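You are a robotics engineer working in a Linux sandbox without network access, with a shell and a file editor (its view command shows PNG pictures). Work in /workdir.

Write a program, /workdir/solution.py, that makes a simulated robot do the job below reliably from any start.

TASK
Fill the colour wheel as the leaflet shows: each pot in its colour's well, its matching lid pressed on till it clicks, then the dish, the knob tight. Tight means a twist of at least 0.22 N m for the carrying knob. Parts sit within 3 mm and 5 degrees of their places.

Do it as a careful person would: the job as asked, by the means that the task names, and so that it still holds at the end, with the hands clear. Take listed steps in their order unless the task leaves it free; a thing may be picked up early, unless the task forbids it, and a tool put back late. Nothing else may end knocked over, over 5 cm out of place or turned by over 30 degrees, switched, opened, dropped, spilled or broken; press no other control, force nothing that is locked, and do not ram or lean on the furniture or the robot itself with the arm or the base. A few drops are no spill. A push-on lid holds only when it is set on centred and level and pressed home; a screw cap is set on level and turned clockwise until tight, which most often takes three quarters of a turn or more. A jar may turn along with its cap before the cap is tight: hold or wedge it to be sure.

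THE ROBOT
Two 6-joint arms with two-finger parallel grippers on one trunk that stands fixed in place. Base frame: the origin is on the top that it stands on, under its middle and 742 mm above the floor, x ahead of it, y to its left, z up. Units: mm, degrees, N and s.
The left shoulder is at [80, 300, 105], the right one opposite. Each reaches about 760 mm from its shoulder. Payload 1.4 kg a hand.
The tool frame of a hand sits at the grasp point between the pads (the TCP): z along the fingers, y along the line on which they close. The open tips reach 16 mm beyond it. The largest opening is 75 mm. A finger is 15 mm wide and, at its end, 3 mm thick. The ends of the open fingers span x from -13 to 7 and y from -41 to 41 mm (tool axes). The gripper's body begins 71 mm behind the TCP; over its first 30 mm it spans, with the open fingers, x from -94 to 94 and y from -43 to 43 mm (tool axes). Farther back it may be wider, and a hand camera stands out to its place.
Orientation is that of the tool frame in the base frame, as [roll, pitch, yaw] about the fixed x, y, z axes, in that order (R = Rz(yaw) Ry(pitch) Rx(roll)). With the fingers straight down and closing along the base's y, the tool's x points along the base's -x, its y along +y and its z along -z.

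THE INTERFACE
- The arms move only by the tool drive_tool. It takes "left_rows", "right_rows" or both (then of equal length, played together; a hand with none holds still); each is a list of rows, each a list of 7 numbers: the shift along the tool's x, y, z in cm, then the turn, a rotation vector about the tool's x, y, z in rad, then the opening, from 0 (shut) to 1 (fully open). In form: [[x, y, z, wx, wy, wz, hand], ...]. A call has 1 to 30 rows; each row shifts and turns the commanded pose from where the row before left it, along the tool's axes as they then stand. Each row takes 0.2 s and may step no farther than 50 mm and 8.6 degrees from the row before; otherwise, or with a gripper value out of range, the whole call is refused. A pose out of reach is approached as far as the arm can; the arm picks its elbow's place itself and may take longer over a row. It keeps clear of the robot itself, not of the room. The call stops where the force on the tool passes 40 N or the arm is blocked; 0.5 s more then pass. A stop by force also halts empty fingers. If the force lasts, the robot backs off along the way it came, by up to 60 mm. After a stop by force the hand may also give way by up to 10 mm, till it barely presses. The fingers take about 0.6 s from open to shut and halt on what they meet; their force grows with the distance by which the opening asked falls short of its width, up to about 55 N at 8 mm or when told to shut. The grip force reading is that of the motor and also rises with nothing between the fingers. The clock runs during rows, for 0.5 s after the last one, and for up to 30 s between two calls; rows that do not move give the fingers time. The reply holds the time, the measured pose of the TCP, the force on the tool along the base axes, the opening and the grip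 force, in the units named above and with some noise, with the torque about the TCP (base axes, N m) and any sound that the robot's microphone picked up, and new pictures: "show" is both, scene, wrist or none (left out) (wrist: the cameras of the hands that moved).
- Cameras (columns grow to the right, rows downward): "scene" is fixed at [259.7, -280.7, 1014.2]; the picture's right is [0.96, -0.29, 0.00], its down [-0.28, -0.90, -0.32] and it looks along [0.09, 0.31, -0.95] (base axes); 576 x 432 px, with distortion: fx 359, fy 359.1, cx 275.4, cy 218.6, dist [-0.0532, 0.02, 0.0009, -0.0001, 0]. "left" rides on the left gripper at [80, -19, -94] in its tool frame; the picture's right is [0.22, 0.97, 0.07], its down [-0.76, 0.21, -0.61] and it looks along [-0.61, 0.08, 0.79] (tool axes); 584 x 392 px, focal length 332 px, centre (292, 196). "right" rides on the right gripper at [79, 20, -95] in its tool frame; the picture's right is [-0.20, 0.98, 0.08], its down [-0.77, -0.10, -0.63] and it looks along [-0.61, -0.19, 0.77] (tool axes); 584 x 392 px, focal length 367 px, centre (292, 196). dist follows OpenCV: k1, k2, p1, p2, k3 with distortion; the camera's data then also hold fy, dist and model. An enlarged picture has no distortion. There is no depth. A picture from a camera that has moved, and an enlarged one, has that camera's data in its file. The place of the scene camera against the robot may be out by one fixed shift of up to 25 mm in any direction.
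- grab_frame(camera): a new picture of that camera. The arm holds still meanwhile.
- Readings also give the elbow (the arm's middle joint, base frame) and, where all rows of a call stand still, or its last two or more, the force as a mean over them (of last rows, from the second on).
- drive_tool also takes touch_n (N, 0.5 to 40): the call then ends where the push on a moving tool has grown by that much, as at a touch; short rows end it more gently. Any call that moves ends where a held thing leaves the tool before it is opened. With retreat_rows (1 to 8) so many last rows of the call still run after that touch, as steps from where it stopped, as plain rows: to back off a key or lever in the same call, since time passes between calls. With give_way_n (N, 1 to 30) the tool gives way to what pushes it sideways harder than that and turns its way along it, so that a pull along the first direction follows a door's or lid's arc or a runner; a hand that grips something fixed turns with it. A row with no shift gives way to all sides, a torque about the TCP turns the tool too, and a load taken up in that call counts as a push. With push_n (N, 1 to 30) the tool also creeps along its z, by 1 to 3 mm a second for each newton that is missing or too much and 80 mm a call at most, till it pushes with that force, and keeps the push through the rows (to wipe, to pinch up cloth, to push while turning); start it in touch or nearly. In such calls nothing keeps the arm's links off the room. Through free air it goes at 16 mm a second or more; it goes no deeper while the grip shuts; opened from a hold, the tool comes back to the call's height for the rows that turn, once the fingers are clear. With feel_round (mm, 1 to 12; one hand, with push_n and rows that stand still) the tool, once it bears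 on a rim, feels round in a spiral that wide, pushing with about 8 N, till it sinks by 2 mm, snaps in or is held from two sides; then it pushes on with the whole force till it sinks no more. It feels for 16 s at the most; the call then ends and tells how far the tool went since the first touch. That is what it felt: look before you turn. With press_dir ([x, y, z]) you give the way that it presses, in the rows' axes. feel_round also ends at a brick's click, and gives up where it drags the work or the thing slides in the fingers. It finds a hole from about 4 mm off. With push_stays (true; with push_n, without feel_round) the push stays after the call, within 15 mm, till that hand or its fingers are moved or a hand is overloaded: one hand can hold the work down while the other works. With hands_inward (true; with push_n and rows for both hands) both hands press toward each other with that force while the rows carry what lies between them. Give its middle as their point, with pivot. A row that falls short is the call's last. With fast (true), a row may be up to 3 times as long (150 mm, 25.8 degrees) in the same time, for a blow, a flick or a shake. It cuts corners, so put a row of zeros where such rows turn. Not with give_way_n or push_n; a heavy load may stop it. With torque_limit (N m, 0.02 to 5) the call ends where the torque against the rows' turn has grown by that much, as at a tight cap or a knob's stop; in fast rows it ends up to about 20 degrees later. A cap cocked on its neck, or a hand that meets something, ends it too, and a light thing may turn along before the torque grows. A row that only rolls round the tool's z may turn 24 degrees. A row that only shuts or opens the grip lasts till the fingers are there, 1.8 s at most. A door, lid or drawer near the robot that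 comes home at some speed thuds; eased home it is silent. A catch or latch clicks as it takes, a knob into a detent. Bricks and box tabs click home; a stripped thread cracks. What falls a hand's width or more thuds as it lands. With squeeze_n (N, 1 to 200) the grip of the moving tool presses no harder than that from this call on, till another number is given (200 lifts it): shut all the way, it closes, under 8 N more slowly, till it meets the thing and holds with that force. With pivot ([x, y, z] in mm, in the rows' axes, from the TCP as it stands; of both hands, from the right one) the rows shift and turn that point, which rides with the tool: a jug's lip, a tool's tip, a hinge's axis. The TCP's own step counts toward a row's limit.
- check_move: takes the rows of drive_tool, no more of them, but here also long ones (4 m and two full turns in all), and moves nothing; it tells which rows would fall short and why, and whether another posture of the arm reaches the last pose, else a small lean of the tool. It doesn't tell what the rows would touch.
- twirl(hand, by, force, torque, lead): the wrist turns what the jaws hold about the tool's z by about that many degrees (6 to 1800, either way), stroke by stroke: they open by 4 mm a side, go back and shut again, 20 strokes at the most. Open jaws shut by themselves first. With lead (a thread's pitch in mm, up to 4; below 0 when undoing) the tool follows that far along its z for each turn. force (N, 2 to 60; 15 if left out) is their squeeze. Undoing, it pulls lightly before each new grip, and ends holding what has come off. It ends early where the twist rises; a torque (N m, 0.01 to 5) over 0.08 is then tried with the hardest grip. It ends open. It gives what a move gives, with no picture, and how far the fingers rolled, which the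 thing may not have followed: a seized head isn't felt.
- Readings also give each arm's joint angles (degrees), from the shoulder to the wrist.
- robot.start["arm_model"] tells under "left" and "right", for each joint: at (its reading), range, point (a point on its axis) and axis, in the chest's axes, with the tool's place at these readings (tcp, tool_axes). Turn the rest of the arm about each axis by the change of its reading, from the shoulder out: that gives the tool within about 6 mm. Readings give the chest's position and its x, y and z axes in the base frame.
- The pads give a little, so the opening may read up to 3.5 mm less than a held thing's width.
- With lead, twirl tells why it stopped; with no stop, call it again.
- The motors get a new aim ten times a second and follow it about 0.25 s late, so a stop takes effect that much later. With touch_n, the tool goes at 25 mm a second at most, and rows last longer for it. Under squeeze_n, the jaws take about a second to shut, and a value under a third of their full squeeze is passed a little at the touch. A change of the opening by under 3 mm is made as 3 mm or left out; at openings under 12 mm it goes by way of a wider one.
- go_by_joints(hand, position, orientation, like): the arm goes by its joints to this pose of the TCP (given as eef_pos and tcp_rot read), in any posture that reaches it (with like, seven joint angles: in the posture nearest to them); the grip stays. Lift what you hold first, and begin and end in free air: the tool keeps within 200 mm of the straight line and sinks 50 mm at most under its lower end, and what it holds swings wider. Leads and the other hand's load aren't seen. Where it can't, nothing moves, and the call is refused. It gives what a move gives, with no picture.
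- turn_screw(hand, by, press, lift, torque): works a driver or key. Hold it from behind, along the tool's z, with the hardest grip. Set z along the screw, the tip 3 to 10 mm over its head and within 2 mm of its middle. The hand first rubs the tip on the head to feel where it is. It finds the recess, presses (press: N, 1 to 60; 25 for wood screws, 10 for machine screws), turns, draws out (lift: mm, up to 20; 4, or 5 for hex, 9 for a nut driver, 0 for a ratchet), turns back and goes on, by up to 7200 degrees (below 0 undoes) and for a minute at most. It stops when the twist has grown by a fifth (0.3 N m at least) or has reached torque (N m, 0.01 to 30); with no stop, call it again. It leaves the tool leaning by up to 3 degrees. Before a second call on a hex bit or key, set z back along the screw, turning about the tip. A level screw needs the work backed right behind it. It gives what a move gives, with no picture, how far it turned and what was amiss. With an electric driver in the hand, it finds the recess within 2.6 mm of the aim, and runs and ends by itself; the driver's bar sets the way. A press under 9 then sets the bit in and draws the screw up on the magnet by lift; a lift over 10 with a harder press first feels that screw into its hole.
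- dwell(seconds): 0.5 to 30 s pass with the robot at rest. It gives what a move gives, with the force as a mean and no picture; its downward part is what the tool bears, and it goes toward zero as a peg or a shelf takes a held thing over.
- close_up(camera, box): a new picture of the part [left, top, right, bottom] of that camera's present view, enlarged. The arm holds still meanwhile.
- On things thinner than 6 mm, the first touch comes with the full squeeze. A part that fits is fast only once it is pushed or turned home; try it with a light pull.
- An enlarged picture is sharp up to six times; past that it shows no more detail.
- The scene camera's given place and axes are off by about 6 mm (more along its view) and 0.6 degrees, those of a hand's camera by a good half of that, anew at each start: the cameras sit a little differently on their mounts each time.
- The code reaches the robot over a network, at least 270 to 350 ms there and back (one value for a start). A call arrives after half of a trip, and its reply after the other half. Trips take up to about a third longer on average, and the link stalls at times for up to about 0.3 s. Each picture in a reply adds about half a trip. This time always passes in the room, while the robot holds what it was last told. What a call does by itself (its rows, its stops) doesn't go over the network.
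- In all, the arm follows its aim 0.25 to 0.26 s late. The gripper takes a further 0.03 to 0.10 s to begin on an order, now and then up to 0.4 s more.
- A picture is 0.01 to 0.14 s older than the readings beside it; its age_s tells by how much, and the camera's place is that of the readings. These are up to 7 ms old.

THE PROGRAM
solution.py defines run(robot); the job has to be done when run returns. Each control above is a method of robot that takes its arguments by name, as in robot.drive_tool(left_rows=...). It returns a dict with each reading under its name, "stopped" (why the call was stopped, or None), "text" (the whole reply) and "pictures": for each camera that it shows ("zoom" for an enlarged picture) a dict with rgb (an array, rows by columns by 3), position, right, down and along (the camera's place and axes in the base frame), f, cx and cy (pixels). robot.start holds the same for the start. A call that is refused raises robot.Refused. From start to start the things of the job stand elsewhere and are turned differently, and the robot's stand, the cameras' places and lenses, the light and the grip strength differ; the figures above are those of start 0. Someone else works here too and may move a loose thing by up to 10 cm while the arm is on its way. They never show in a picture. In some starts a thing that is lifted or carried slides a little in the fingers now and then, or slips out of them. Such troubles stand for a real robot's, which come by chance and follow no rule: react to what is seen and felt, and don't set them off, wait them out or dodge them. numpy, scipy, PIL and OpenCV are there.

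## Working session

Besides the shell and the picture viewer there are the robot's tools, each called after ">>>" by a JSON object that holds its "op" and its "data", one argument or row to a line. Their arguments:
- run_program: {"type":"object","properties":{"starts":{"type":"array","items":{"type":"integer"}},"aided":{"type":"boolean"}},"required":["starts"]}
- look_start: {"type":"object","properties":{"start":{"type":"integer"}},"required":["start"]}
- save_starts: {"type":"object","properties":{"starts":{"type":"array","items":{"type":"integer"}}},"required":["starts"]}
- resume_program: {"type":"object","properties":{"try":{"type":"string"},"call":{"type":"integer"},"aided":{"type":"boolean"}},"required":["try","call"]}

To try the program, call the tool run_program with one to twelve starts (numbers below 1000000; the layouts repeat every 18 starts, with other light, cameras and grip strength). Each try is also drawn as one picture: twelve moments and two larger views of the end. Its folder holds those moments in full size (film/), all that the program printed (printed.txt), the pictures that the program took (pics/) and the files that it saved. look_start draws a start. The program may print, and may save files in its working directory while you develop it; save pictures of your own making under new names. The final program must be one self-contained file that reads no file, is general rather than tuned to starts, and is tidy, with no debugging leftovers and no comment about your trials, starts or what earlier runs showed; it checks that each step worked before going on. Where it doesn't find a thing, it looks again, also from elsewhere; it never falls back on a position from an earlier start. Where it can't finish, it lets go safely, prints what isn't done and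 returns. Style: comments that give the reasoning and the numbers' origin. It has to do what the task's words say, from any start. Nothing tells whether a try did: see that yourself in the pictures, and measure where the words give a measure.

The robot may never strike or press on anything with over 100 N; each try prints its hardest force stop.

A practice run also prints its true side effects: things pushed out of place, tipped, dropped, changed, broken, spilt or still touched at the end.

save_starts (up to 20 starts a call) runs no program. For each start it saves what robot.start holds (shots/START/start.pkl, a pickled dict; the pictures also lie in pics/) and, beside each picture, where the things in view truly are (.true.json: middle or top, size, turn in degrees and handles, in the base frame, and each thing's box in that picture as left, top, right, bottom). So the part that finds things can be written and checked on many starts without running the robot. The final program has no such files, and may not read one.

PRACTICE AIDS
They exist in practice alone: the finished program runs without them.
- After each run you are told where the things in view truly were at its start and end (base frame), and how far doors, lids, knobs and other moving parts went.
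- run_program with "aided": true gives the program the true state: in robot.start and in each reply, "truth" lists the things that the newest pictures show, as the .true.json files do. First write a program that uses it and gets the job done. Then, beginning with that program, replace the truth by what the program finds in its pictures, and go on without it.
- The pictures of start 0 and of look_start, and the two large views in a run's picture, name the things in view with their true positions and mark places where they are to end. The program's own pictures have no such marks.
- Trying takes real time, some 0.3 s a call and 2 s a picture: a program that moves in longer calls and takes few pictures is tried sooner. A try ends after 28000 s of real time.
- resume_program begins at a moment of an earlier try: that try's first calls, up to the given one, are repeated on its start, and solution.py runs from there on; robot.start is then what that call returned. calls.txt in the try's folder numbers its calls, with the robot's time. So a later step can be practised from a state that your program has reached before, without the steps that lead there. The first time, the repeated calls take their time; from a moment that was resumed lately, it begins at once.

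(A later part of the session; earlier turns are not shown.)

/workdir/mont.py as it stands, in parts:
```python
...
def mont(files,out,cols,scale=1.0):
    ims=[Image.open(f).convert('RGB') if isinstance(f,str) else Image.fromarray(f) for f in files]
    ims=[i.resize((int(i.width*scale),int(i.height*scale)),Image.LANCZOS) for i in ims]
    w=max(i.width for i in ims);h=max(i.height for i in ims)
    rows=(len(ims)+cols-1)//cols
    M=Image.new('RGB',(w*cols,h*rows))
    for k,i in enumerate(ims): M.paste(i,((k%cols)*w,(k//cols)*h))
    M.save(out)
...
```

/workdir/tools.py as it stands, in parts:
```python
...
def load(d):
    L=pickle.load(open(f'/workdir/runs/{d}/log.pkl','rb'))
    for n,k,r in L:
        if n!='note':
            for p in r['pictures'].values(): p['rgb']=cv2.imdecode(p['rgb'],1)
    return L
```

```bash
cd /workdir && ls -la . src exp tmp runs | head -150
```

```text
.:
total 60
drwxr-xr-x  9 agent agent 4096 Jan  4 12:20 .
drwxr-xr-x 22 root  root  4096 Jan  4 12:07 ..
drwxr-xr-x  2 agent agent 4096 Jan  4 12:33 exp
-rw-r--r--  1 agent agent  568 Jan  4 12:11 mont.py
drwxr-xr-x  2 agent agent 4096 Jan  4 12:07 pics
drwxr-xr-x 21 agent agent 4096 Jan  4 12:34 runs
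drwxr-xr-x 38 agent agent 4096 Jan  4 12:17 shots
-rw-r--r--  1 agent agent 9629 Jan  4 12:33 solution.py
drwxr-xr-x  2 agent agent 4096 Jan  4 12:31 src
drwxr-xr-x  3 agent agent 4096 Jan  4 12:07 start0
drwxr-xr-x  2 agent agent 4096 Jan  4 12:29 tmp
-rw-r--r--  1 agent agent  258 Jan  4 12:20 tools.py

exp:
total 24
drwxr-xr-x 2 agent agent 4096 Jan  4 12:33 .
drwxr-xr-x 9 agent agent 4096 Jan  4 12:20 ..
-rw-r--r-- 1 agent agent  469 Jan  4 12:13 e1.py
-rw-r--r-- 1 agent agent 1573 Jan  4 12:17 e2.py
-rw-r--r-- 1 agent agent 1804 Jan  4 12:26 e3.py
-rw-r--r-- 1 agent agent 3841 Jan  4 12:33 e4.py

runs:
total 84
drwxr-xr-x 21 agent agent 4096 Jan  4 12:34 .
drwxr-xr-x  9 agent agent 4096 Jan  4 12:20 ..
drwxr-xr-x  3 agent agent 4096 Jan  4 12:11 002_start1
drwxr-xr-x  4 agent agent 4096 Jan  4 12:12 003_start15
drwxr-xr-x  4 agent agent 4096 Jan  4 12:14 004_start10
drwxr-xr-x  4 agent agent 4096 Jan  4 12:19 006_start10
drwxr-xr-x  4 agent agent 4096 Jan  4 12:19 006_start28
drwxr-xr-x  4 agent agent 4096 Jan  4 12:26 007_start28
drwxr-xr-x  4 agent agent 4096 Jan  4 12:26 007_start35
drwxr-xr-x  4 agent agent 4096 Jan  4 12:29 008_start28
drwxr-xr-x  4 agent agent 4096 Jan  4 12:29 008_start35
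drwxr-xr-x  4 agent agent 4096 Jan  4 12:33 009_start4
drwxr-xr-x  4 agent agent 4096 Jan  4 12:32 009_start5
drwxr-xr-x  4 agent agent 4096 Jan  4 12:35 010_start0
drwxr-xr-x  4 agent agent 4096 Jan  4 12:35 010_start1
drwxr-xr-x  4 agent agent 4096 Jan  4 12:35 010_start2
drwxr-xr-x  4 agent agent 4096 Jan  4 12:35 010_start3
drwxr-xr-x  4 agent agent 4096 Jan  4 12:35 010_start6
drwxr-xr-x  4 agent agent 4096 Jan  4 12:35 010_start7
drwxr-xr-x  4 agent agent 4096 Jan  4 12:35 010_start8
drwxr-xr-x  4 agent agent 4096 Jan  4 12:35 010_start9

src:
total 28
drwxr-xr-x 2 agent agent 4096 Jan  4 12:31 .
drwxr-xr-x 9 agent agent 4096 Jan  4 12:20 ..
-rw-r--r-- 1 agent agent 4625 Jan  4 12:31 a_geometry.py
-rw-r--r-- 1 agent agent 1163 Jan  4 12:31 dev.py
-rw-r--r-- 1 agent agent 4240 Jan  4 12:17 kin0.py

tmp:
total 144672
drwxr-xr-x 2 agent agent     4096 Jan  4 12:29 .
drwxr-xr-x 9 agent agent     4096 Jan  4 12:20 ..
-rw-r--r-- 1 agent agent 22796697 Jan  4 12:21 006_start10.pkl
-rw-r--r-- 1 agent agent 22761515 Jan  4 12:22 006_start28.pkl
-rw-r--r-- 1 agent agent 43982988 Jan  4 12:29 008_start28.pkl
-rw-r--r-- 1 agent agent 51843824 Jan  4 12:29 008_start35.pkl
-rw-r--r-- 1 agent agent  3750900 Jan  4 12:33 a.png
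-rw-r--r-- 1 agent agent  2949058 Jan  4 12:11 b.png
-rw-r--r-- 1 agent agent     1448 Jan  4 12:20 t1.py
-rw-r--r-- 1 agent agent     1718 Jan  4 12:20 t2.py
-rw-r--r-- 1 agent agent      887 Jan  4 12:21 t3.py
-rw-r--r-- 1 agent agent     3821 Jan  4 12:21 t4.py
-rw-r--r-- 1 agent agent     2035 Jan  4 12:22 t5.py
-rw-r--r-- 1 agent agent     2992 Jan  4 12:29 t6.py
-rw-r--r-- 1 agent agent     2816 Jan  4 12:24 t7.py
-rw-r--r-- 1 agent agent      555 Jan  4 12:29 t8.py
-rw-r--r-- 1 agent agent     1260 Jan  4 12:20 wheels.pkl
```

```bash
cd /workdir && cat src/a_geometry.py src/dev.py exp/e4.py tools.py mont.py
```

```text
import cv2
import numpy as np
from scipy.ndimage import gaussian_filter1d, maximum_filter1d
from scipy.optimize import least_squares
from scipy.spatial.transform import Rotation

# ---------------------------------------------------------------------------
# Geometry. Lengths are in mm, angles in degrees, poses are 4 x 4 matrices.
# ---------------------------------------------------------------------------

X, Y, Z = np.eye(3)


class Trouble(Exception):
    """A step did not work; the caller may look again and have another go."""


def norm(v):
    return np.linalg.norm(v, axis=-1)


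def unit(v):
    return v / np.maximum(norm(v), 1e-9)[..., None]


def turn(axis, degrees=1.0):
    """Pose(s) turned about an axis, whose length multiplies the angle(s)."""
    vectors = np.radians(np.asarray(degrees, float))[..., None] * axis
    T = np.zeros(vectors.shape[:-1] + (4, 4))
    T[..., :3, :3] = Rotation.from_rotvec(vectors.reshape(-1, 3)).as_matrix().reshape(vectors.shape + (3,))
    T[..., 3, 3] = 1
    return T


def shift(v):
    v = np.asarray(v, float)
    T = np.tile(np.eye(4), v.shape[:-1] + (1, 1))
    T[..., :3, 3] = v
    return T


def inv(T):
    return np.linalg.inv(T)


def apply(T, points):
    """Points carried by one pose, or a list of points by each of many poses."""
    origin = T[:3, 3] if T.ndim == 2 else T[..., None, :3, 3]
    return np.asarray(points, float) @ np.swapaxes(T[..., :3, :3], -1, -2) + origin


def turn_vector(T):
    return Rotation.from_matrix(T[:3, :3]).as_rotvec(degrees=True)


def nudge(T, step):
    """T shifted by step[:3] and turned about its own origin by step[3:], in the outer axes."""
    moved = turn(step[3:]) @ T
    moved[:3, 3] = T[:3, 3] + step[:3]
    return moved


def gap(A, B):
    """The step that nudges A onto B."""
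    return np.r_[B[:3, 3] - A[:3, 3], turn_vector(B @ inv(A))]


def angle(a, b):
    return np.degrees(np.arccos(np.clip((unit(a) * unit(b)).sum(-1), -1, 1)))


def heading(v):
    return np.degrees(np.arctan2(v[..., 1], v[..., 0]))


def spoke(degrees):
    """Level unit vector(s) at these headings."""
    t = np.radians(degrees)
    return np.stack([np.cos(t), np.sin(t), 0 * t], -1)


def standing(origin, axis=Z):
    """The pose of a round thing with this axis."""
    return shift(origin) @ turn(unit(np.cross(Z, axis) + 1e-7 * X), angle(Z, axis))


# ---------------------------------------------------------------------------
# Kinematics. The link lengths are those of robot.start["arm_model"]. A posture is
# (swing, shoulder, elbow, wrist pitch, wrist side, roll).
# ---------------------------------------------------------------------------

SHOULDER = np.array([20.0, 0, 105])
UPPER_ARM = 264.0
FOREARM = np.array([245.0, 0, 60])
WRIST = 74.0
HAND = np.array([44.0, 0, 166.3])
DOWN = turn(Y, 180)
# The joints' ranges less 3 degrees; the elbow stays off its stretched position at 14 degrees.
JOINT_LOW = np.array([-140, -80, 26, -85, -80, -115])
JOINT_HIGH = np.array([140, 112, 170, 85, 80, 115])


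def links(q):
    """Poses of shoulder, elbow, wrist, hand root and TCP against the arm's foot."""
    swing, lift, bend, pitch, side, roll = np.moveaxis(np.asarray(q, float), -1, 0)
    shoulder = turn(Z, swing) @ shift(SHOULDER) @ turn(Y, lift)
    elbow = shoulder @ shift(UPPER_ARM * Z) @ turn(Y, bend - 90)
    wrist = elbow @ shift(FOREARM) @ turn(Y, pitch - 90)
    root = wrist @ shift(-WRIST * Z) @ turn(X, side) @ turn(Z, roll) @ DOWN
    return shoulder, elbow, wrist, root, root @ shift(HAND)


def forward(q):
    return links(q)[-1]


def backward(T):
    """Posture(s) for TCP pose(s); a pose too far away comes out with the elbow stretched."""
    root = T[..., :3, 3] - T[..., :3, :3] @ HAND
    swing = heading(root)
    M = turn(Z, -swing) @ T @ DOWN
    lean = np.arctan2(M[..., 0, 2], M[..., 2, 2])
    side = -np.arcsin(np.clip(M[..., 1, 2], -1, 1))
    roll = np.arctan2(M[..., 1, 0], M[..., 1, 1])
    out = norm(root[..., :2]) - SHOULDER[0] + WRIST * np.sin(lean)
    up = root[..., 2] - SHOULDER[2] + WRIST * np.cos(lean)
    fore = norm(FOREARM)
    fold = np.arccos(np.clip((out**2 + up**2 - UPPER_ARM**2 - fore**2) / (2 * UPPER_ARM * fore), -1, 1))
    lift = np.arctan2(out, up) - np.arctan2(fore * np.sin(fold), UPPER_ARM + fore * np.cos(fold))
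    bend = fold + np.arctan2(FOREARM[2], FOREARM[0])
    rest = np.degrees([lift, bend, lean + np.pi - lift - bend, side, roll])
    return np.stack([swing, *rest], -1)


def leeway(q):
    """Degrees to the nearest joint limit; below 0 the posture is out of reach."""
    return np.minimum(q - JOINT_LOW, JOINT_HIGH - q).min(-1)


import pickle, traceback, builtins, time
class Log:
    def __init__(s,robot): s.r=robot;s.start=robot.start;s.Refused=robot.Refused;s.log=[];s.n=0;s.add('start',{},robot.start);s.t=0
    def add(s,n,k,r):
        r=dict(r);r['pictures']={c:{**p,'rgb':cv2.imencode('.png',p['rgb'])[1]} for c,p in r.get('pictures',{}).items()};r['call']=s.n
        s.t=r.get('time_s',getattr(s,'t',0) if 't' in s.__dict__ else 0)
        s.log.append((n,k,r))
    def __getattr__(s,n):
        def f(**k):
            s.n+=1;r=getattr(s.r,n)(**k);s.add(n,k,r);return r
        return f
    def note(s,k,v): s.log.append(('note',k,v))
    def save(s): pickle.dump(s.log,open('log.pkl','wb'))
np.set_printoptions(precision=1,suppress=True,linewidth=200)
_job=run
def note(*a):
    with open('notes.txt','a') as f: print(f'[{LOG.n} {LOG.t:.0f}s]',*[round(float(x),2) if isinstance(x,(float,np.floating)) else x for x in a],file=f)
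def keep(k,v): LOG.note(k,v)
def run(robot):
    global LOG
    LOG=Log(robot)
    try: _job(LOG)
    except Exception: note(traceback.format_exc());print('CRASH',traceback.format_exc()[-300:])
    finally: note('cpu',time.process_time());LOG.save()
def read_pose(r,h):
    T=shift(r[h+'_eef_pos']);T[:3,:3]=Rotation.from_euler('xyz',r[h+'_tcp_rot'],degrees=True).as_matrix();return T
def campose(p):
    U,_,V=np.linalg.svd(np.c_[p['right'],p['down'],p['along']]);T=shift(p['position']);T[:3,:3]=U@V;return T
def proj(p,P):
    y=apply(inv(campose(p)),P);return y[...,:2]/y[...,2:]*p['f']+[p['cx'],p['cy']]
class A:
    def __init__(s,robot,h):
        s.r=robot;s.h=h;s.foot=shift([60,300 if h=='left' else -300,0]);s.q=backward(inv(s.foot)@read_pose(robot.start,h));s.g=1
        s.X=inv(read_pose(robot.start,h))@campose(robot.start['pictures'][h])
    def go(s,q,**kw):
        q=np.array(q,float);n=int(max((abs(q-s.q)*[2,2,1.5,1,1,1]).sum()/10,abs(q-s.q)[[0,4,5]].sum()/6+abs((q-s.q)[1:4].sum())/7,2))+1
        Q=s.q+(q-s.q)*((1-np.cos(np.linspace(0,np.pi,n+1)))/2*.5+.5*np.linspace(0,1,n+1))[:,None];T=forward(np.r_[Q,[q],[q]]);D=inv(T[:-1])@T[1:]
        rows=[[*map(float,d[:3,3]/10),*map(float,np.radians(turn_vector(d))),s.g] for d in D];s.q=q
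        for i in range(0,len(rows),30): r=s.r.drive_tool(**{s.h+'_rows':rows[i:i+30]},**(kw if i+30>=len(rows) else {}))
        e=gap(s.foot@forward(q),read_pose(r,s.h));note(s.h,q,(s.foot@forward(q))[:3,3],e,r['stopped'],[l for l in r['text'].split('\n') if 'reach' in l])
        return r
    def view(s,P,yaw,pitch,dist):
        az=heading(P-s.foot[:3,3])
        for extra in range(0,60,3):
            R=turn(Z,az)@turn(Y,-extra)@turn(Z,yaw)@turn(Y,-pitch)@DOWN
            T=shift(P-apply(R@s.X,unit(np.array([0,-.17,1]))*dist))@R;q=backward(inv(s.foot)@T)
            if leeway(q)>0: return s.go(q,show='wrist')
        note('no view')
def zoom(robot,cam,p,P):
    u=proj(p,P);h,w=p['rgb'].shape[:2];a=np.clip(u.min(0),0,[w-9,h-9]);b=np.clip(u.max(0),9,[w,h])
    return robot.close_up(camera=cam,box=[int(x) for x in (*a,*b)])
HUES=np.array([352,22,47,115,172,228,275,328.])
def findwheel(p):
    xs=np.arange(150,800,4.);ys=np.arange(-300,400,4.);a,b=np.meshgrid(xs,ys);u=proj(p,np.stack([a,b,0*a+35],-1)).astype('f4')
    h=cv2.cvtColor(cv2.remap(p['rgb'],u[...,0],u[...,1],1).astype('f4')/255,cv2.COLOR_RGB2HSV);H=(np.clip((h[...,1:2]-.25)/.2,0,1)*spoke(h[...,0])[...,:2]).astype('f4')
    a,b=np.meshgrid(*[np.arange(-108,109,4.)]*2);best=(0,)
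    for yaw in range(-30,30,3):
        t=(yaw-np.degrees(np.arctan2(b,a)));k=np.round(t/45).astype(int);r=np.hypot(a,b);d=np.radians(t-45*k)
        m=(r>25)&(r<107)&(np.hypot(r*np.cos(d)-81,r*np.sin(d))>21);T=m[...,None]*spoke(HUES[k%8])[...,:2];T-=m[...,None]*T[m].mean(0)
        S=cv2.matchTemplate(H,T.astype('f4'),cv2.TM_CCORR)/m.sum();j,i=np.unravel_index(S.argmax(),S.shape);best=max(best,(S.max(),xs[i+27],ys[j+27],yaw))
    return shift([best[1],best[2],35])@turn(Z,best[3])
def run(robot):
    arms=[A(robot,h) for h in('left','right')];sc=robot.start['pictures']['scene'];PARK=[0,-48,95,75,0,0]
    for a in arms: a.go(a.q+[0,-12,0,0,0,0]);a.go(PARK)
    p=zoom(robot,'scene',sc,[[x,y,10] for x in(100,750) for y in(-500,560)])['pictures']['zoom'];W=findwheel(p);note(W)
    zoom(robot,'scene',sc,apply(W,spoke(np.arange(0,360,30))*135))
    for sg in(1,-1): zoom(robot,'scene',sc,apply(W,[[x,y*sg,-15] for x in(-240,220) for y in(0,460)]))
    for a,sg in zip(arms,(1,-1)):
        P=W[:3,3]
        for v in((0,5,270),(80*sg,-15,250),(35*sg,25,250),(-35*sg,25,250),(-80*sg,-15,250)): a.view(P,*v)
        a.view(apply(W,[-190,sg*90,-25]),0,0,270)
        a.view(apply(W,[-150,sg*300,-25]),0,-10,270)
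        a.view(apply(W,[70,sg*270,-25]),0,10,290)
        if FING:
            a.view(apply(W,[260,0,60]),0,35,260)
            for g in(1,.4):
                a.g=g;r=a.go(a.q,show='wrist');T=read_pose(r,a.h)
                zoom(robot,a.h,r['pictures'][a.h],apply(T,[[5,y,z] for y in(-48,48) for z in(30,-20)]))
            a.g=1
        a.go(PARK)
FING=True
import pickle,cv2,numpy as np
from mont import mont
def load(d):
    L=pickle.load(open(f'/workdir/runs/{d}/log.pkl','rb'))
    for n,k,r in L:
        if n!='note':
            for p in r['pictures'].values(): p['rgb']=cv2.imdecode(p['rgb'],1)
    return L
import sys
from PIL import Image
def mont(files,out,cols,scale=1.0):
    ims=[Image.open(f).convert('RGB') if isinstance(f,str) else Image.fromarray(f) for f in files]
    ims=[i.resize((int(i.width*scale),int(i.height*scale)),Image.LANCZOS) for i in ims]
    w=max(i.width for i in ims);h=max(i.height for i in ims)
    rows=(len(ims)+cols-1)//cols
    M=Image.new('RGB',(w*cols,h*rows))
    for k,i in enumerate(ims): M.paste(i,((k%cols)*w,(k//cols)*h))
    M.save(out)
if __name__=='__main__':
    mont(sys.argv[4:],sys.argv[1],int(sys.argv[2]),float(sys.argv[3]))
```

```bash
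cd /workdir && cat tmp/t2.py tmp/t4.py tmp/t6.py
```

```text
import sys;sys.path[:0]=['/workdir','/workdir/src']
from tools import *;from kin0 import *
HUES=np.array([352,22,47,115,172,228,275,328.])
def topview(p,o,yaw,xs,ys,z):
    a,b=np.meshgrid(xs,ys);X=np.stack([a,b,0*a],-1)@rot([0,0,1],yaw).T+[o[0],o[1],z]
    u=proj(p,X).astype('f4');return cv2.remap(p['rgb'],u[...,0],u[...,1],1)
def huevec(im):
    h=cv2.cvtColor(im.astype('f4')/255,cv2.COLOR_RGB2HSV);w=np.clip((h[...,1]-.25)/.2,0,1)*(h[...,2]>.08)
    return np.stack([w*np.cos(np.radians(h[...,0])),w*np.sin(np.radians(h[...,0]))],-1).astype('f4')
def findwheel(p):
    xs=np.arange(150,800,3.);ys=np.arange(-300,400,3.);H=huevec(topview(p,[0,0],0,xs,ys,35))
    a,b=np.meshgrid(*[np.arange(-108,109,3.)]*2);best=(0,)
    for yaw in range(0,360,3):
        t=(yaw-np.degrees(np.arctan2(b,a)));k=np.round(t/45).astype(int);r=np.hypot(a,b);d=np.radians(t-45*k)
        m=(r>25)&(r<107)&(np.hypot(r*np.cos(d)-81,r*np.sin(d))>21);h=np.radians(HUES[k%8])
        T=np.stack([m*np.cos(h),m*np.sin(h)],-1);T-=m[...,None]*T[m].mean(0)
        S=cv2.matchTemplate(H,T.astype('f4'),cv2.TM_CCORR)/m.sum();j,i=np.unravel_index(S.argmax(),S.shape)
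        best=max(best,(S.max(),xs[i+36],ys[j+36],yaw))
    return best
if __name__=='__main__':
  outs=[];res={}
  for s in range(18):
    c=[]
    for k in(s,s+18):
        p=pickle.load(open(f'shots/{k}/start.pkl','rb'))['pictures']['scene'];c.append((findwheel(p),k,p))
    b,k,p=max(c,key=lambda c:c[0]);print(s,k,np.round(b,2),round(np.hypot(b[1]-60,b[2]-300)),round(np.hypot(b[1]-60,b[2]+300)))
    res[s]=b
    im=topview(p,[0,0],-90,np.arange(-700,600,3.5),np.arange(950,0,-3.5),8);outs.append(im)
  mont(outs,'tmp/a.png',5);pickle.dump(res,open('tmp/wheels.pkl','wb'))
import sys;sys.path[:0]=['/workdir','/workdir/src','/workdir/tmp']
from t2 import *
from scipy.ndimage import gaussian_filter1d as g1
from scipy.optimize import least_squares
def samp(im,u):
    sh=u.shape[:-1];u=u.reshape(-1,sh[-1],2).astype('f4')
    return cv2.remap(im,u[...,0],u[...,1],cv2.INTER_LINEAR,borderMode=cv2.BORDER_REPLICATE).reshape(*sh,-1)
def pj(p,T,P):
    Y=P@T[:3,:3].T+T[:3,3];return Y[...,:2]/Y[...,2:]*p['f']+[p['cx']-.5,p['cy']-.5]
def step(T,d): return T@pose(Rotation.from_rotvec(d[3:6]).as_matrix(),d[:3])
def model(dm):
    Rw,rw,Ro=dm;P=[];D=[];K=[]
    for k in range(8):
        R=rot([0,0,1],-45*k)
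        for t in np.arange(24)*np.pi/12: P.append(R@[Rw+rw*np.cos(t),rw*np.sin(t),0]);D.append(R@[-np.sin(t),np.cos(t),0]);K.append(k)
        R=rot([0,0,1],-45*k+22.5)
        for r in np.arange(32,105,5): P.append(R@[r,0,0]);D.append(R@[1,0,0]);K.append(8)
        for t in np.radians(np.arange(4,42,3)): P.append(R@[Ro*np.cos(t),Ro*np.sin(t),0]);D.append(R@[-np.sin(t),np.cos(t),0]);K.append(8)
    return np.array(P),np.array(D),np.array(K)
CH=cv2.cvtColor(np.stack([HUES,0*HUES+1,0*HUES+1],-1)[None].astype('f4'),cv2.COLOR_HSV2RGB)[0];CH-=CH.mean(1,keepdims=True);CH/=np.linalg.norm(CH,axis=1,keepdims=True)
def coarse(p,T):
    a,b=np.meshgrid(*[np.arange(-120,121,3.)]*2);t=-np.degrees(np.arctan2(b,a));k=np.round(t/45).astype(int);r=np.hypot(a,b);d=np.radians(t-45*k)
    m=(r>25)&(r<108)&(np.hypot(r*np.cos(d)-81,r*np.sin(d))>21);h=np.radians(HUES[k%8]);Tm=np.stack([m*np.cos(h),m*np.sin(h)],-1).astype('f4');P=np.stack([a,b,0*a],-1)
    H=huevec(p['rgb'])
    a,b=np.meshgrid(*[np.arange(-210,211,3.)]*2);S=cv2.matchTemplate(samp(H,pj(p,T,np.stack([a,b,0*a],-1))),Tm,cv2.TM_CCOEFF);j,i=np.unravel_index(S.argmax(),S.shape);T=step(T,[3*i-90,3*j-90,0,0,0,0])
    for sg in(3,1.2):
        f=lambda d:cv2.GaussianBlur(samp(H,pj(p,step(T,d*[1,1,1,.01,.01,.01]),P))-Tm,(0,0),sg)[r<114].ravel()
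        for it in range(8):
            e=f(np.zeros(6));Jm=np.stack([f(x)-e for x in np.eye(6)],1);w=1/(1+(e/.25)**2)
            T=step(T,-np.linalg.solve(Jm.T@(Jm*w[:,None])+.001*np.eye(6),Jm.T@(w*e))*[1,1,1,.01,.01,.01])
    return T
def fine(p,T,dm,free=False,reaches=(6,3,2)):
    im=p['rgb'].astype('f4');dm=np.array(dm,float)
    for L in reaches:
        P,D,K=model(dm);u=pj(p,T,P);t=pj(p,T,P+D*.1)-u;n=np.c_[t[:,1],-t[:,0]];n/=np.linalg.norm(n,axis=1,keepdims=True)
        s=np.arange(-L-4,L+4.1,.5);pr=samp(im,u[:,None]+n[:,None]*s[:,None])
        sc=np.where((K==8)[:,None],-g1(pr.min(-1),2.,order=2)*4,-g1((pr*CH[K%8][:,None]).sum(-1),1.5,order=1))[:,7:-7];s=s[7:-7]
        i=sc[:,1:-1].argmax(1)+1;I=np.arange(len(i));a,b,c=sc[I,i-1],sc[I,i],sc[I,i+1];ok=(b>2)&(b>a)&(b>c)&(u.min(1)>3)&(u[:,0]<im.shape[1]-3)&(u[:,1]<im.shape[0]-3)
        v=u+n*(s[i]+.25*(a-c)/np.minimum(a-2*b+c,-1e-6))[:,None]
        def f(d): return ((pj(p,step(T,d),model(dm+np.r_[0,d[6:]])[0] if free else P)-v)*n).sum(1)[ok]
        R=least_squares(f,np.zeros(8 if free else 6),loss='cauchy',f_scale=L/6);T=step(T,R.x)
        if free: dm[1:]+=R.x[6:]
    g=abs(R.fun)<1
    return T,dm,g.sum()/len(P),R.fun[g].std(),(P[ok][g],v[ok][g],n[ok][g])
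if __name__=='__main__':
  for run in('006_start10','006_start28'):
    L=load(run);W=pose(rot([0,0,1],3),[491,71,30]);out=[]
    for n,kw,r in L[1:]:
        if n=='note' or not r['pictures']: continue
        (c,p),=r['pictures'].items()
        if c=='zoom':
            if abs(proj(p,W[:3,3])-[288,217]).max()>20: continue
        T=coarse(p,inv(campose(p))@W);T,dm,fr,sd,obs=fine(p,T,[81,21,109.5],True)
        C=W@inv(T);print(c,np.round(dm,2),round(fr,2),round(sd,2),np.round(C[:3,3]-p['position'],1),np.round(np.degrees(rotvec(C@inv(campose(p)))),1))
        out.append((c,r,T,obs))
    pickle.dump((L[0][2],out),open(f'tmp/{run}.pkl','wb'))
import sys;sys.path[:0]=['/workdir','/workdir/src','/workdir/tmp']
from t4 import *
np.set_printoptions(precision=2,suppress=True,linewidth=190)
def grav(F,P,A):
    pts=[(1,(P[1]+P[2])/2,1.4),(2,(P[2]+P[3])/2,1.0),(3,(P[3]+P[4])/2,.45),(4,P[5],.4),(5,F[:3,:3]@[-44,0,-80]+F[:3,3],.6)]
    return np.array([sum(np.cross(x-P[i],[0,0,-m*9.81e-3])@A[i] for j,x,m in pts if j>=i) for i in range(6)])
G=dict(off=[2]*6,g=[1]*6,bl=[.5]*6,fr=[.5]*6,gain=[.02]*6,cam=[3]*3+[.006]*3,tool=[3]*3+[.05]*3,base=[5]*3+[.03]*3,wz=[1,1,10,.03],s=[.003],f=[.01],k=[.05],pp=[3,3])
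for run in sys.argv[1:]:
  W0,S0=(pose(rot([0,0,1],13),[446,104,33]),221/222) if '35' in run else (pose(rot([0,0,1],3),[491,71,28]),217/222)
  st,out=pickle.load(open(f'tmp/{run}.pkl','rb'));Lg=load(run)
  for h in('left',):
    K=Kin(st['arm_model'][h],np.array([0,0,105.]));V=[]
    cmds={Lg[i-1][2]['time_s']:x[2][1] for i,x in enumerate(Lg) if x[0]=='note'}
    for c,r,T,obs in out:
        if c!=h: continue
        M=read_pose(r,h);q=K.ik(M,np.array(r[h+'_joint angles'])[J]);
        if q is None:q=np.array(r[h+'_joint angles'])[J]
        qc=K.ik(cmds[r['time_s']],q)
        if qc is None: continue
        F,P,A=K.frames(q);V.append((r['pictures'][h],q,grav(F,P,A),inv(F)@campose(r['pictures'][h]),obs,T,qc-q))
    B=pose(np.eye(3),K.pt[0])
    for use in('base','base fr','base fr g','base fr gain','base tool g gain fr bl k pp'):
        use=('off cam wz s f '+use).split();sig=np.concatenate([G[k] for k in use])
        def un(x):
            d={k:np.zeros(len(v)) for k,v in G.items()};i=0
            for k in use: d[k]=x[i:i+len(G[k])].copy();i+=len(G[k])
            return d
        def f(x):
            d=un(x);W=step(W0,np.r_[d['wz'][:3],0,0,d['wz'][3]]);W[:3,:3]*=S0*(1+d['s'][0])*111/110;o=[]
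            for p,q,g,X,ob,T,e in V:
                T=inv(step(step(step(B,d['base'])@inv(B)@K.fk(q+d['off']+d['g']*g+d['bl']*np.tanh(g/.02)+d['fr']*np.tanh(e/.2)+d['gain']*(q-K.at)),d['tool'])@X,d['cam']))@W
                Y=ob[0]@T[:3,:3].T+T[:3,3];y=Y[:,:2]/Y[:,2:];y=y*(1+d['f']+d['k']*(y*y).sum(1,keepdims=True))*p['f']+[291.5,195.5]+d['pp']
                o.append(((y-ob[1])*ob[2]).sum(1)/5)
            return np.r_[np.concatenate(o),x/sig]
        R=least_squares(f,0*sig,x_scale=sig);print(run,h,use[5:],'rms px',(R.fun[:-len(sig)].std()*5).round(2));
        if len(use)>10 or use[5:]==['base','tool']:
            d=un(R.x)
            for k in('cam','tool','base'): d[k][3:]*=57.3
            for k in('gain','s','f','k'): d[k]*=100
            print('   ',*[f'{k}{d[k]}' for k in use])
        if use[5:]==['base'] and '28' in run:
            d=un(R.x);s=S0*(1+d['s'][0])*111/110;W=step(W0,np.r_[d['wz'][:3],0,0,d['wz'][3]])
            for p,q,g,X,ob,T,e in V:
                F=step(B,d['base'])@inv(B)@K.fk(q+d['off']);T=T.copy();T[:3,3]*=s;Ft=W@inv(T)@inv(step(X,d['cam']));F0=K.fk(q)
                print(q.round(),Ft[:3,3]-F0[:3,3],'res',Ft[:3,3]-F[:3,3],np.degrees(rotvec(Ft@inv(F))))
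```

```bash
cd /workdir && ls runs/010_start3 runs/010_start3/pics | head -80; cat runs/010_start3/calls.txt | head -50; python3 -c "
from tools import *
L=load('010_start7')
ims=[p['rgb'] for n,k,r in L if n!='note' for c,p in r['pictures'].items()]
print(len(ims),[i.shape for i in ims][:8])
mont(ims[3:19],'tmp/a.png',4,0.8)
print(L[0][2].keys())
print(L[3][2]['text'])
"
```

```text
runs/010_start3:
calls.txt
film
film.png
log.pkl
notes.txt
pics
printed.txt
solution.py

runs/010_start3/pics:
000_left.json
000_left.png
000_right.json
000_right.png
000_scene.json
000_scene.png
007_zoom.json
007_zoom.png
008_zoom.json
008_zoom.png
009_zoom.json
009_zoom.png
010_zoom.json
010_zoom.png
011_left.json
011_left.png
013_left.json
013_left.png
014_left.json
014_left.png
016_left.json
016_left.png
018_left.json
018_left.png
020_left.json
020_left.png
022_left.json
022_left.png
023_left.json
023_left.png
025_left.json
025_left.png
027_left.json
027_left.png
028_zoom.json
028_zoom.png
029_left.json
029_left.png
031_zoom.json
031_zoom.png
037_right.json
037_right.png
038_right.json
038_right.png
040_right.json
040_right.png
041_right.json
041_right.png
043_right.json
043_right.png
044_right.json
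044_right.png
046_right.json
046_right.png
047_right.json
047_right.png
049_right.json
049_right.png
050_right.json
050_right.png
051_zoom.json
051_zoom.png
053_right.json
053_right.png
054_zoom.json
054_zoom.png
1 1.8 s drive_tool
2 6.2 s drive_tool
3 8.1 s drive_tool
4 12.8 s drive_tool
5 13.2 s close_up
6 13.8 s close_up
7 14.3 s close_up
8 14.9 s close_up
9 21.6 s drive_tool
10 26.5 s drive_tool
11 32.2 s drive_tool
12 38.6 s drive_tool
13 44.3 s drive_tool
14 50.8 s drive_tool
15 54.6 s drive_tool
16 58.7 s drive_tool
17 63.9 s drive_tool
18 66.0 s drive_tool
19 66.5 s close_up
20 69.0 s drive_tool
21 69.6 s close_up
22 76.6 s drive_tool
23 78.5 s drive_tool
24 85.4 s drive_tool
25 87.8 s drive_tool
26 92.7 s drive_tool
27 97.2 s drive_tool
28 103.1 s drive_tool
29 107.5 s drive_tool
30 113.2 s drive_tool
31 116.9 s drive_tool
32 121.1 s drive_tool
33 125.2 s drive_tool
34 127.3 s drive_tool
35 127.8 s close_up
36 130.3 s drive_tool
37 130.8 s close_up
38 137.9 s drive_tool
39 141.4 s drive_tool
33 [(432, 576, 3), (392, 584, 3), (392, 584, 3), (435, 576, 3), (435, 576, 3), (435, 576, 3), (435, 576, 3), (392, 584, 3)]
dict_keys(['stopped', 'text', 'time_s', 'left_eef_pos', 'left_tcp_rot', 'left_ft_force', 'left_torque', 'left_width', 'left_grip_force', 'left_joint angles', 'left_elbow', 'right_eef_pos', 'right_tcp_rot', 'right_ft_force', 'right_torque', 'right_width', 'right_grip_force', 'right_joint angles', 'right_elbow', 'chest position', 'chest axes', 'pictures', 'arm_model', 'call'])
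time_s: 8.3
left_eef_pos: [201.0, 301.5, 327.0]
left_tcp_rot: [-179.1, 57.4, -178.6]
left_ft_force: [0.6, -0.5, 2.2]
left_mean force: [0.02, 0.22, 1.53]
left_torque: [-0.05, 0.05, 0.07]
left_width: 74.9
left_grip_force: 0.0
left_joint angles: [-3.8, -47.8, 0.0, 94.7, 75.8, 87.0, -1.3]
left_elbow: [-115.1, 288.0, 281.8]
right_eef_pos: [388.5, -296.8, 195.5]
right_tcp_rot: [179.3, 12.3, 179.5]
right_ft_force: [-0.1, -0.2, -2.1]
right_mean force: [-0.06, -0.02, -1.16]
right_torque: [0.04, -0.03, 0.01]
right_width: 74.9
right_grip_force: 0.0
right_joint angles: [0.2, 13.2, 0.0, 72.6, 81.9, 89.5, 0.8]
right_elbow: [139.9, -299.8, 362.1]
right joints allow a turn about the tool's z of: [120.0, -120.0]
chest position: [-0.2, 0.1, 104.9]
chest axes: [[1.0, 0.0, 0.0], [0.0, 1.0, 0.0], [0.0, 0.0, 1.0]]
```

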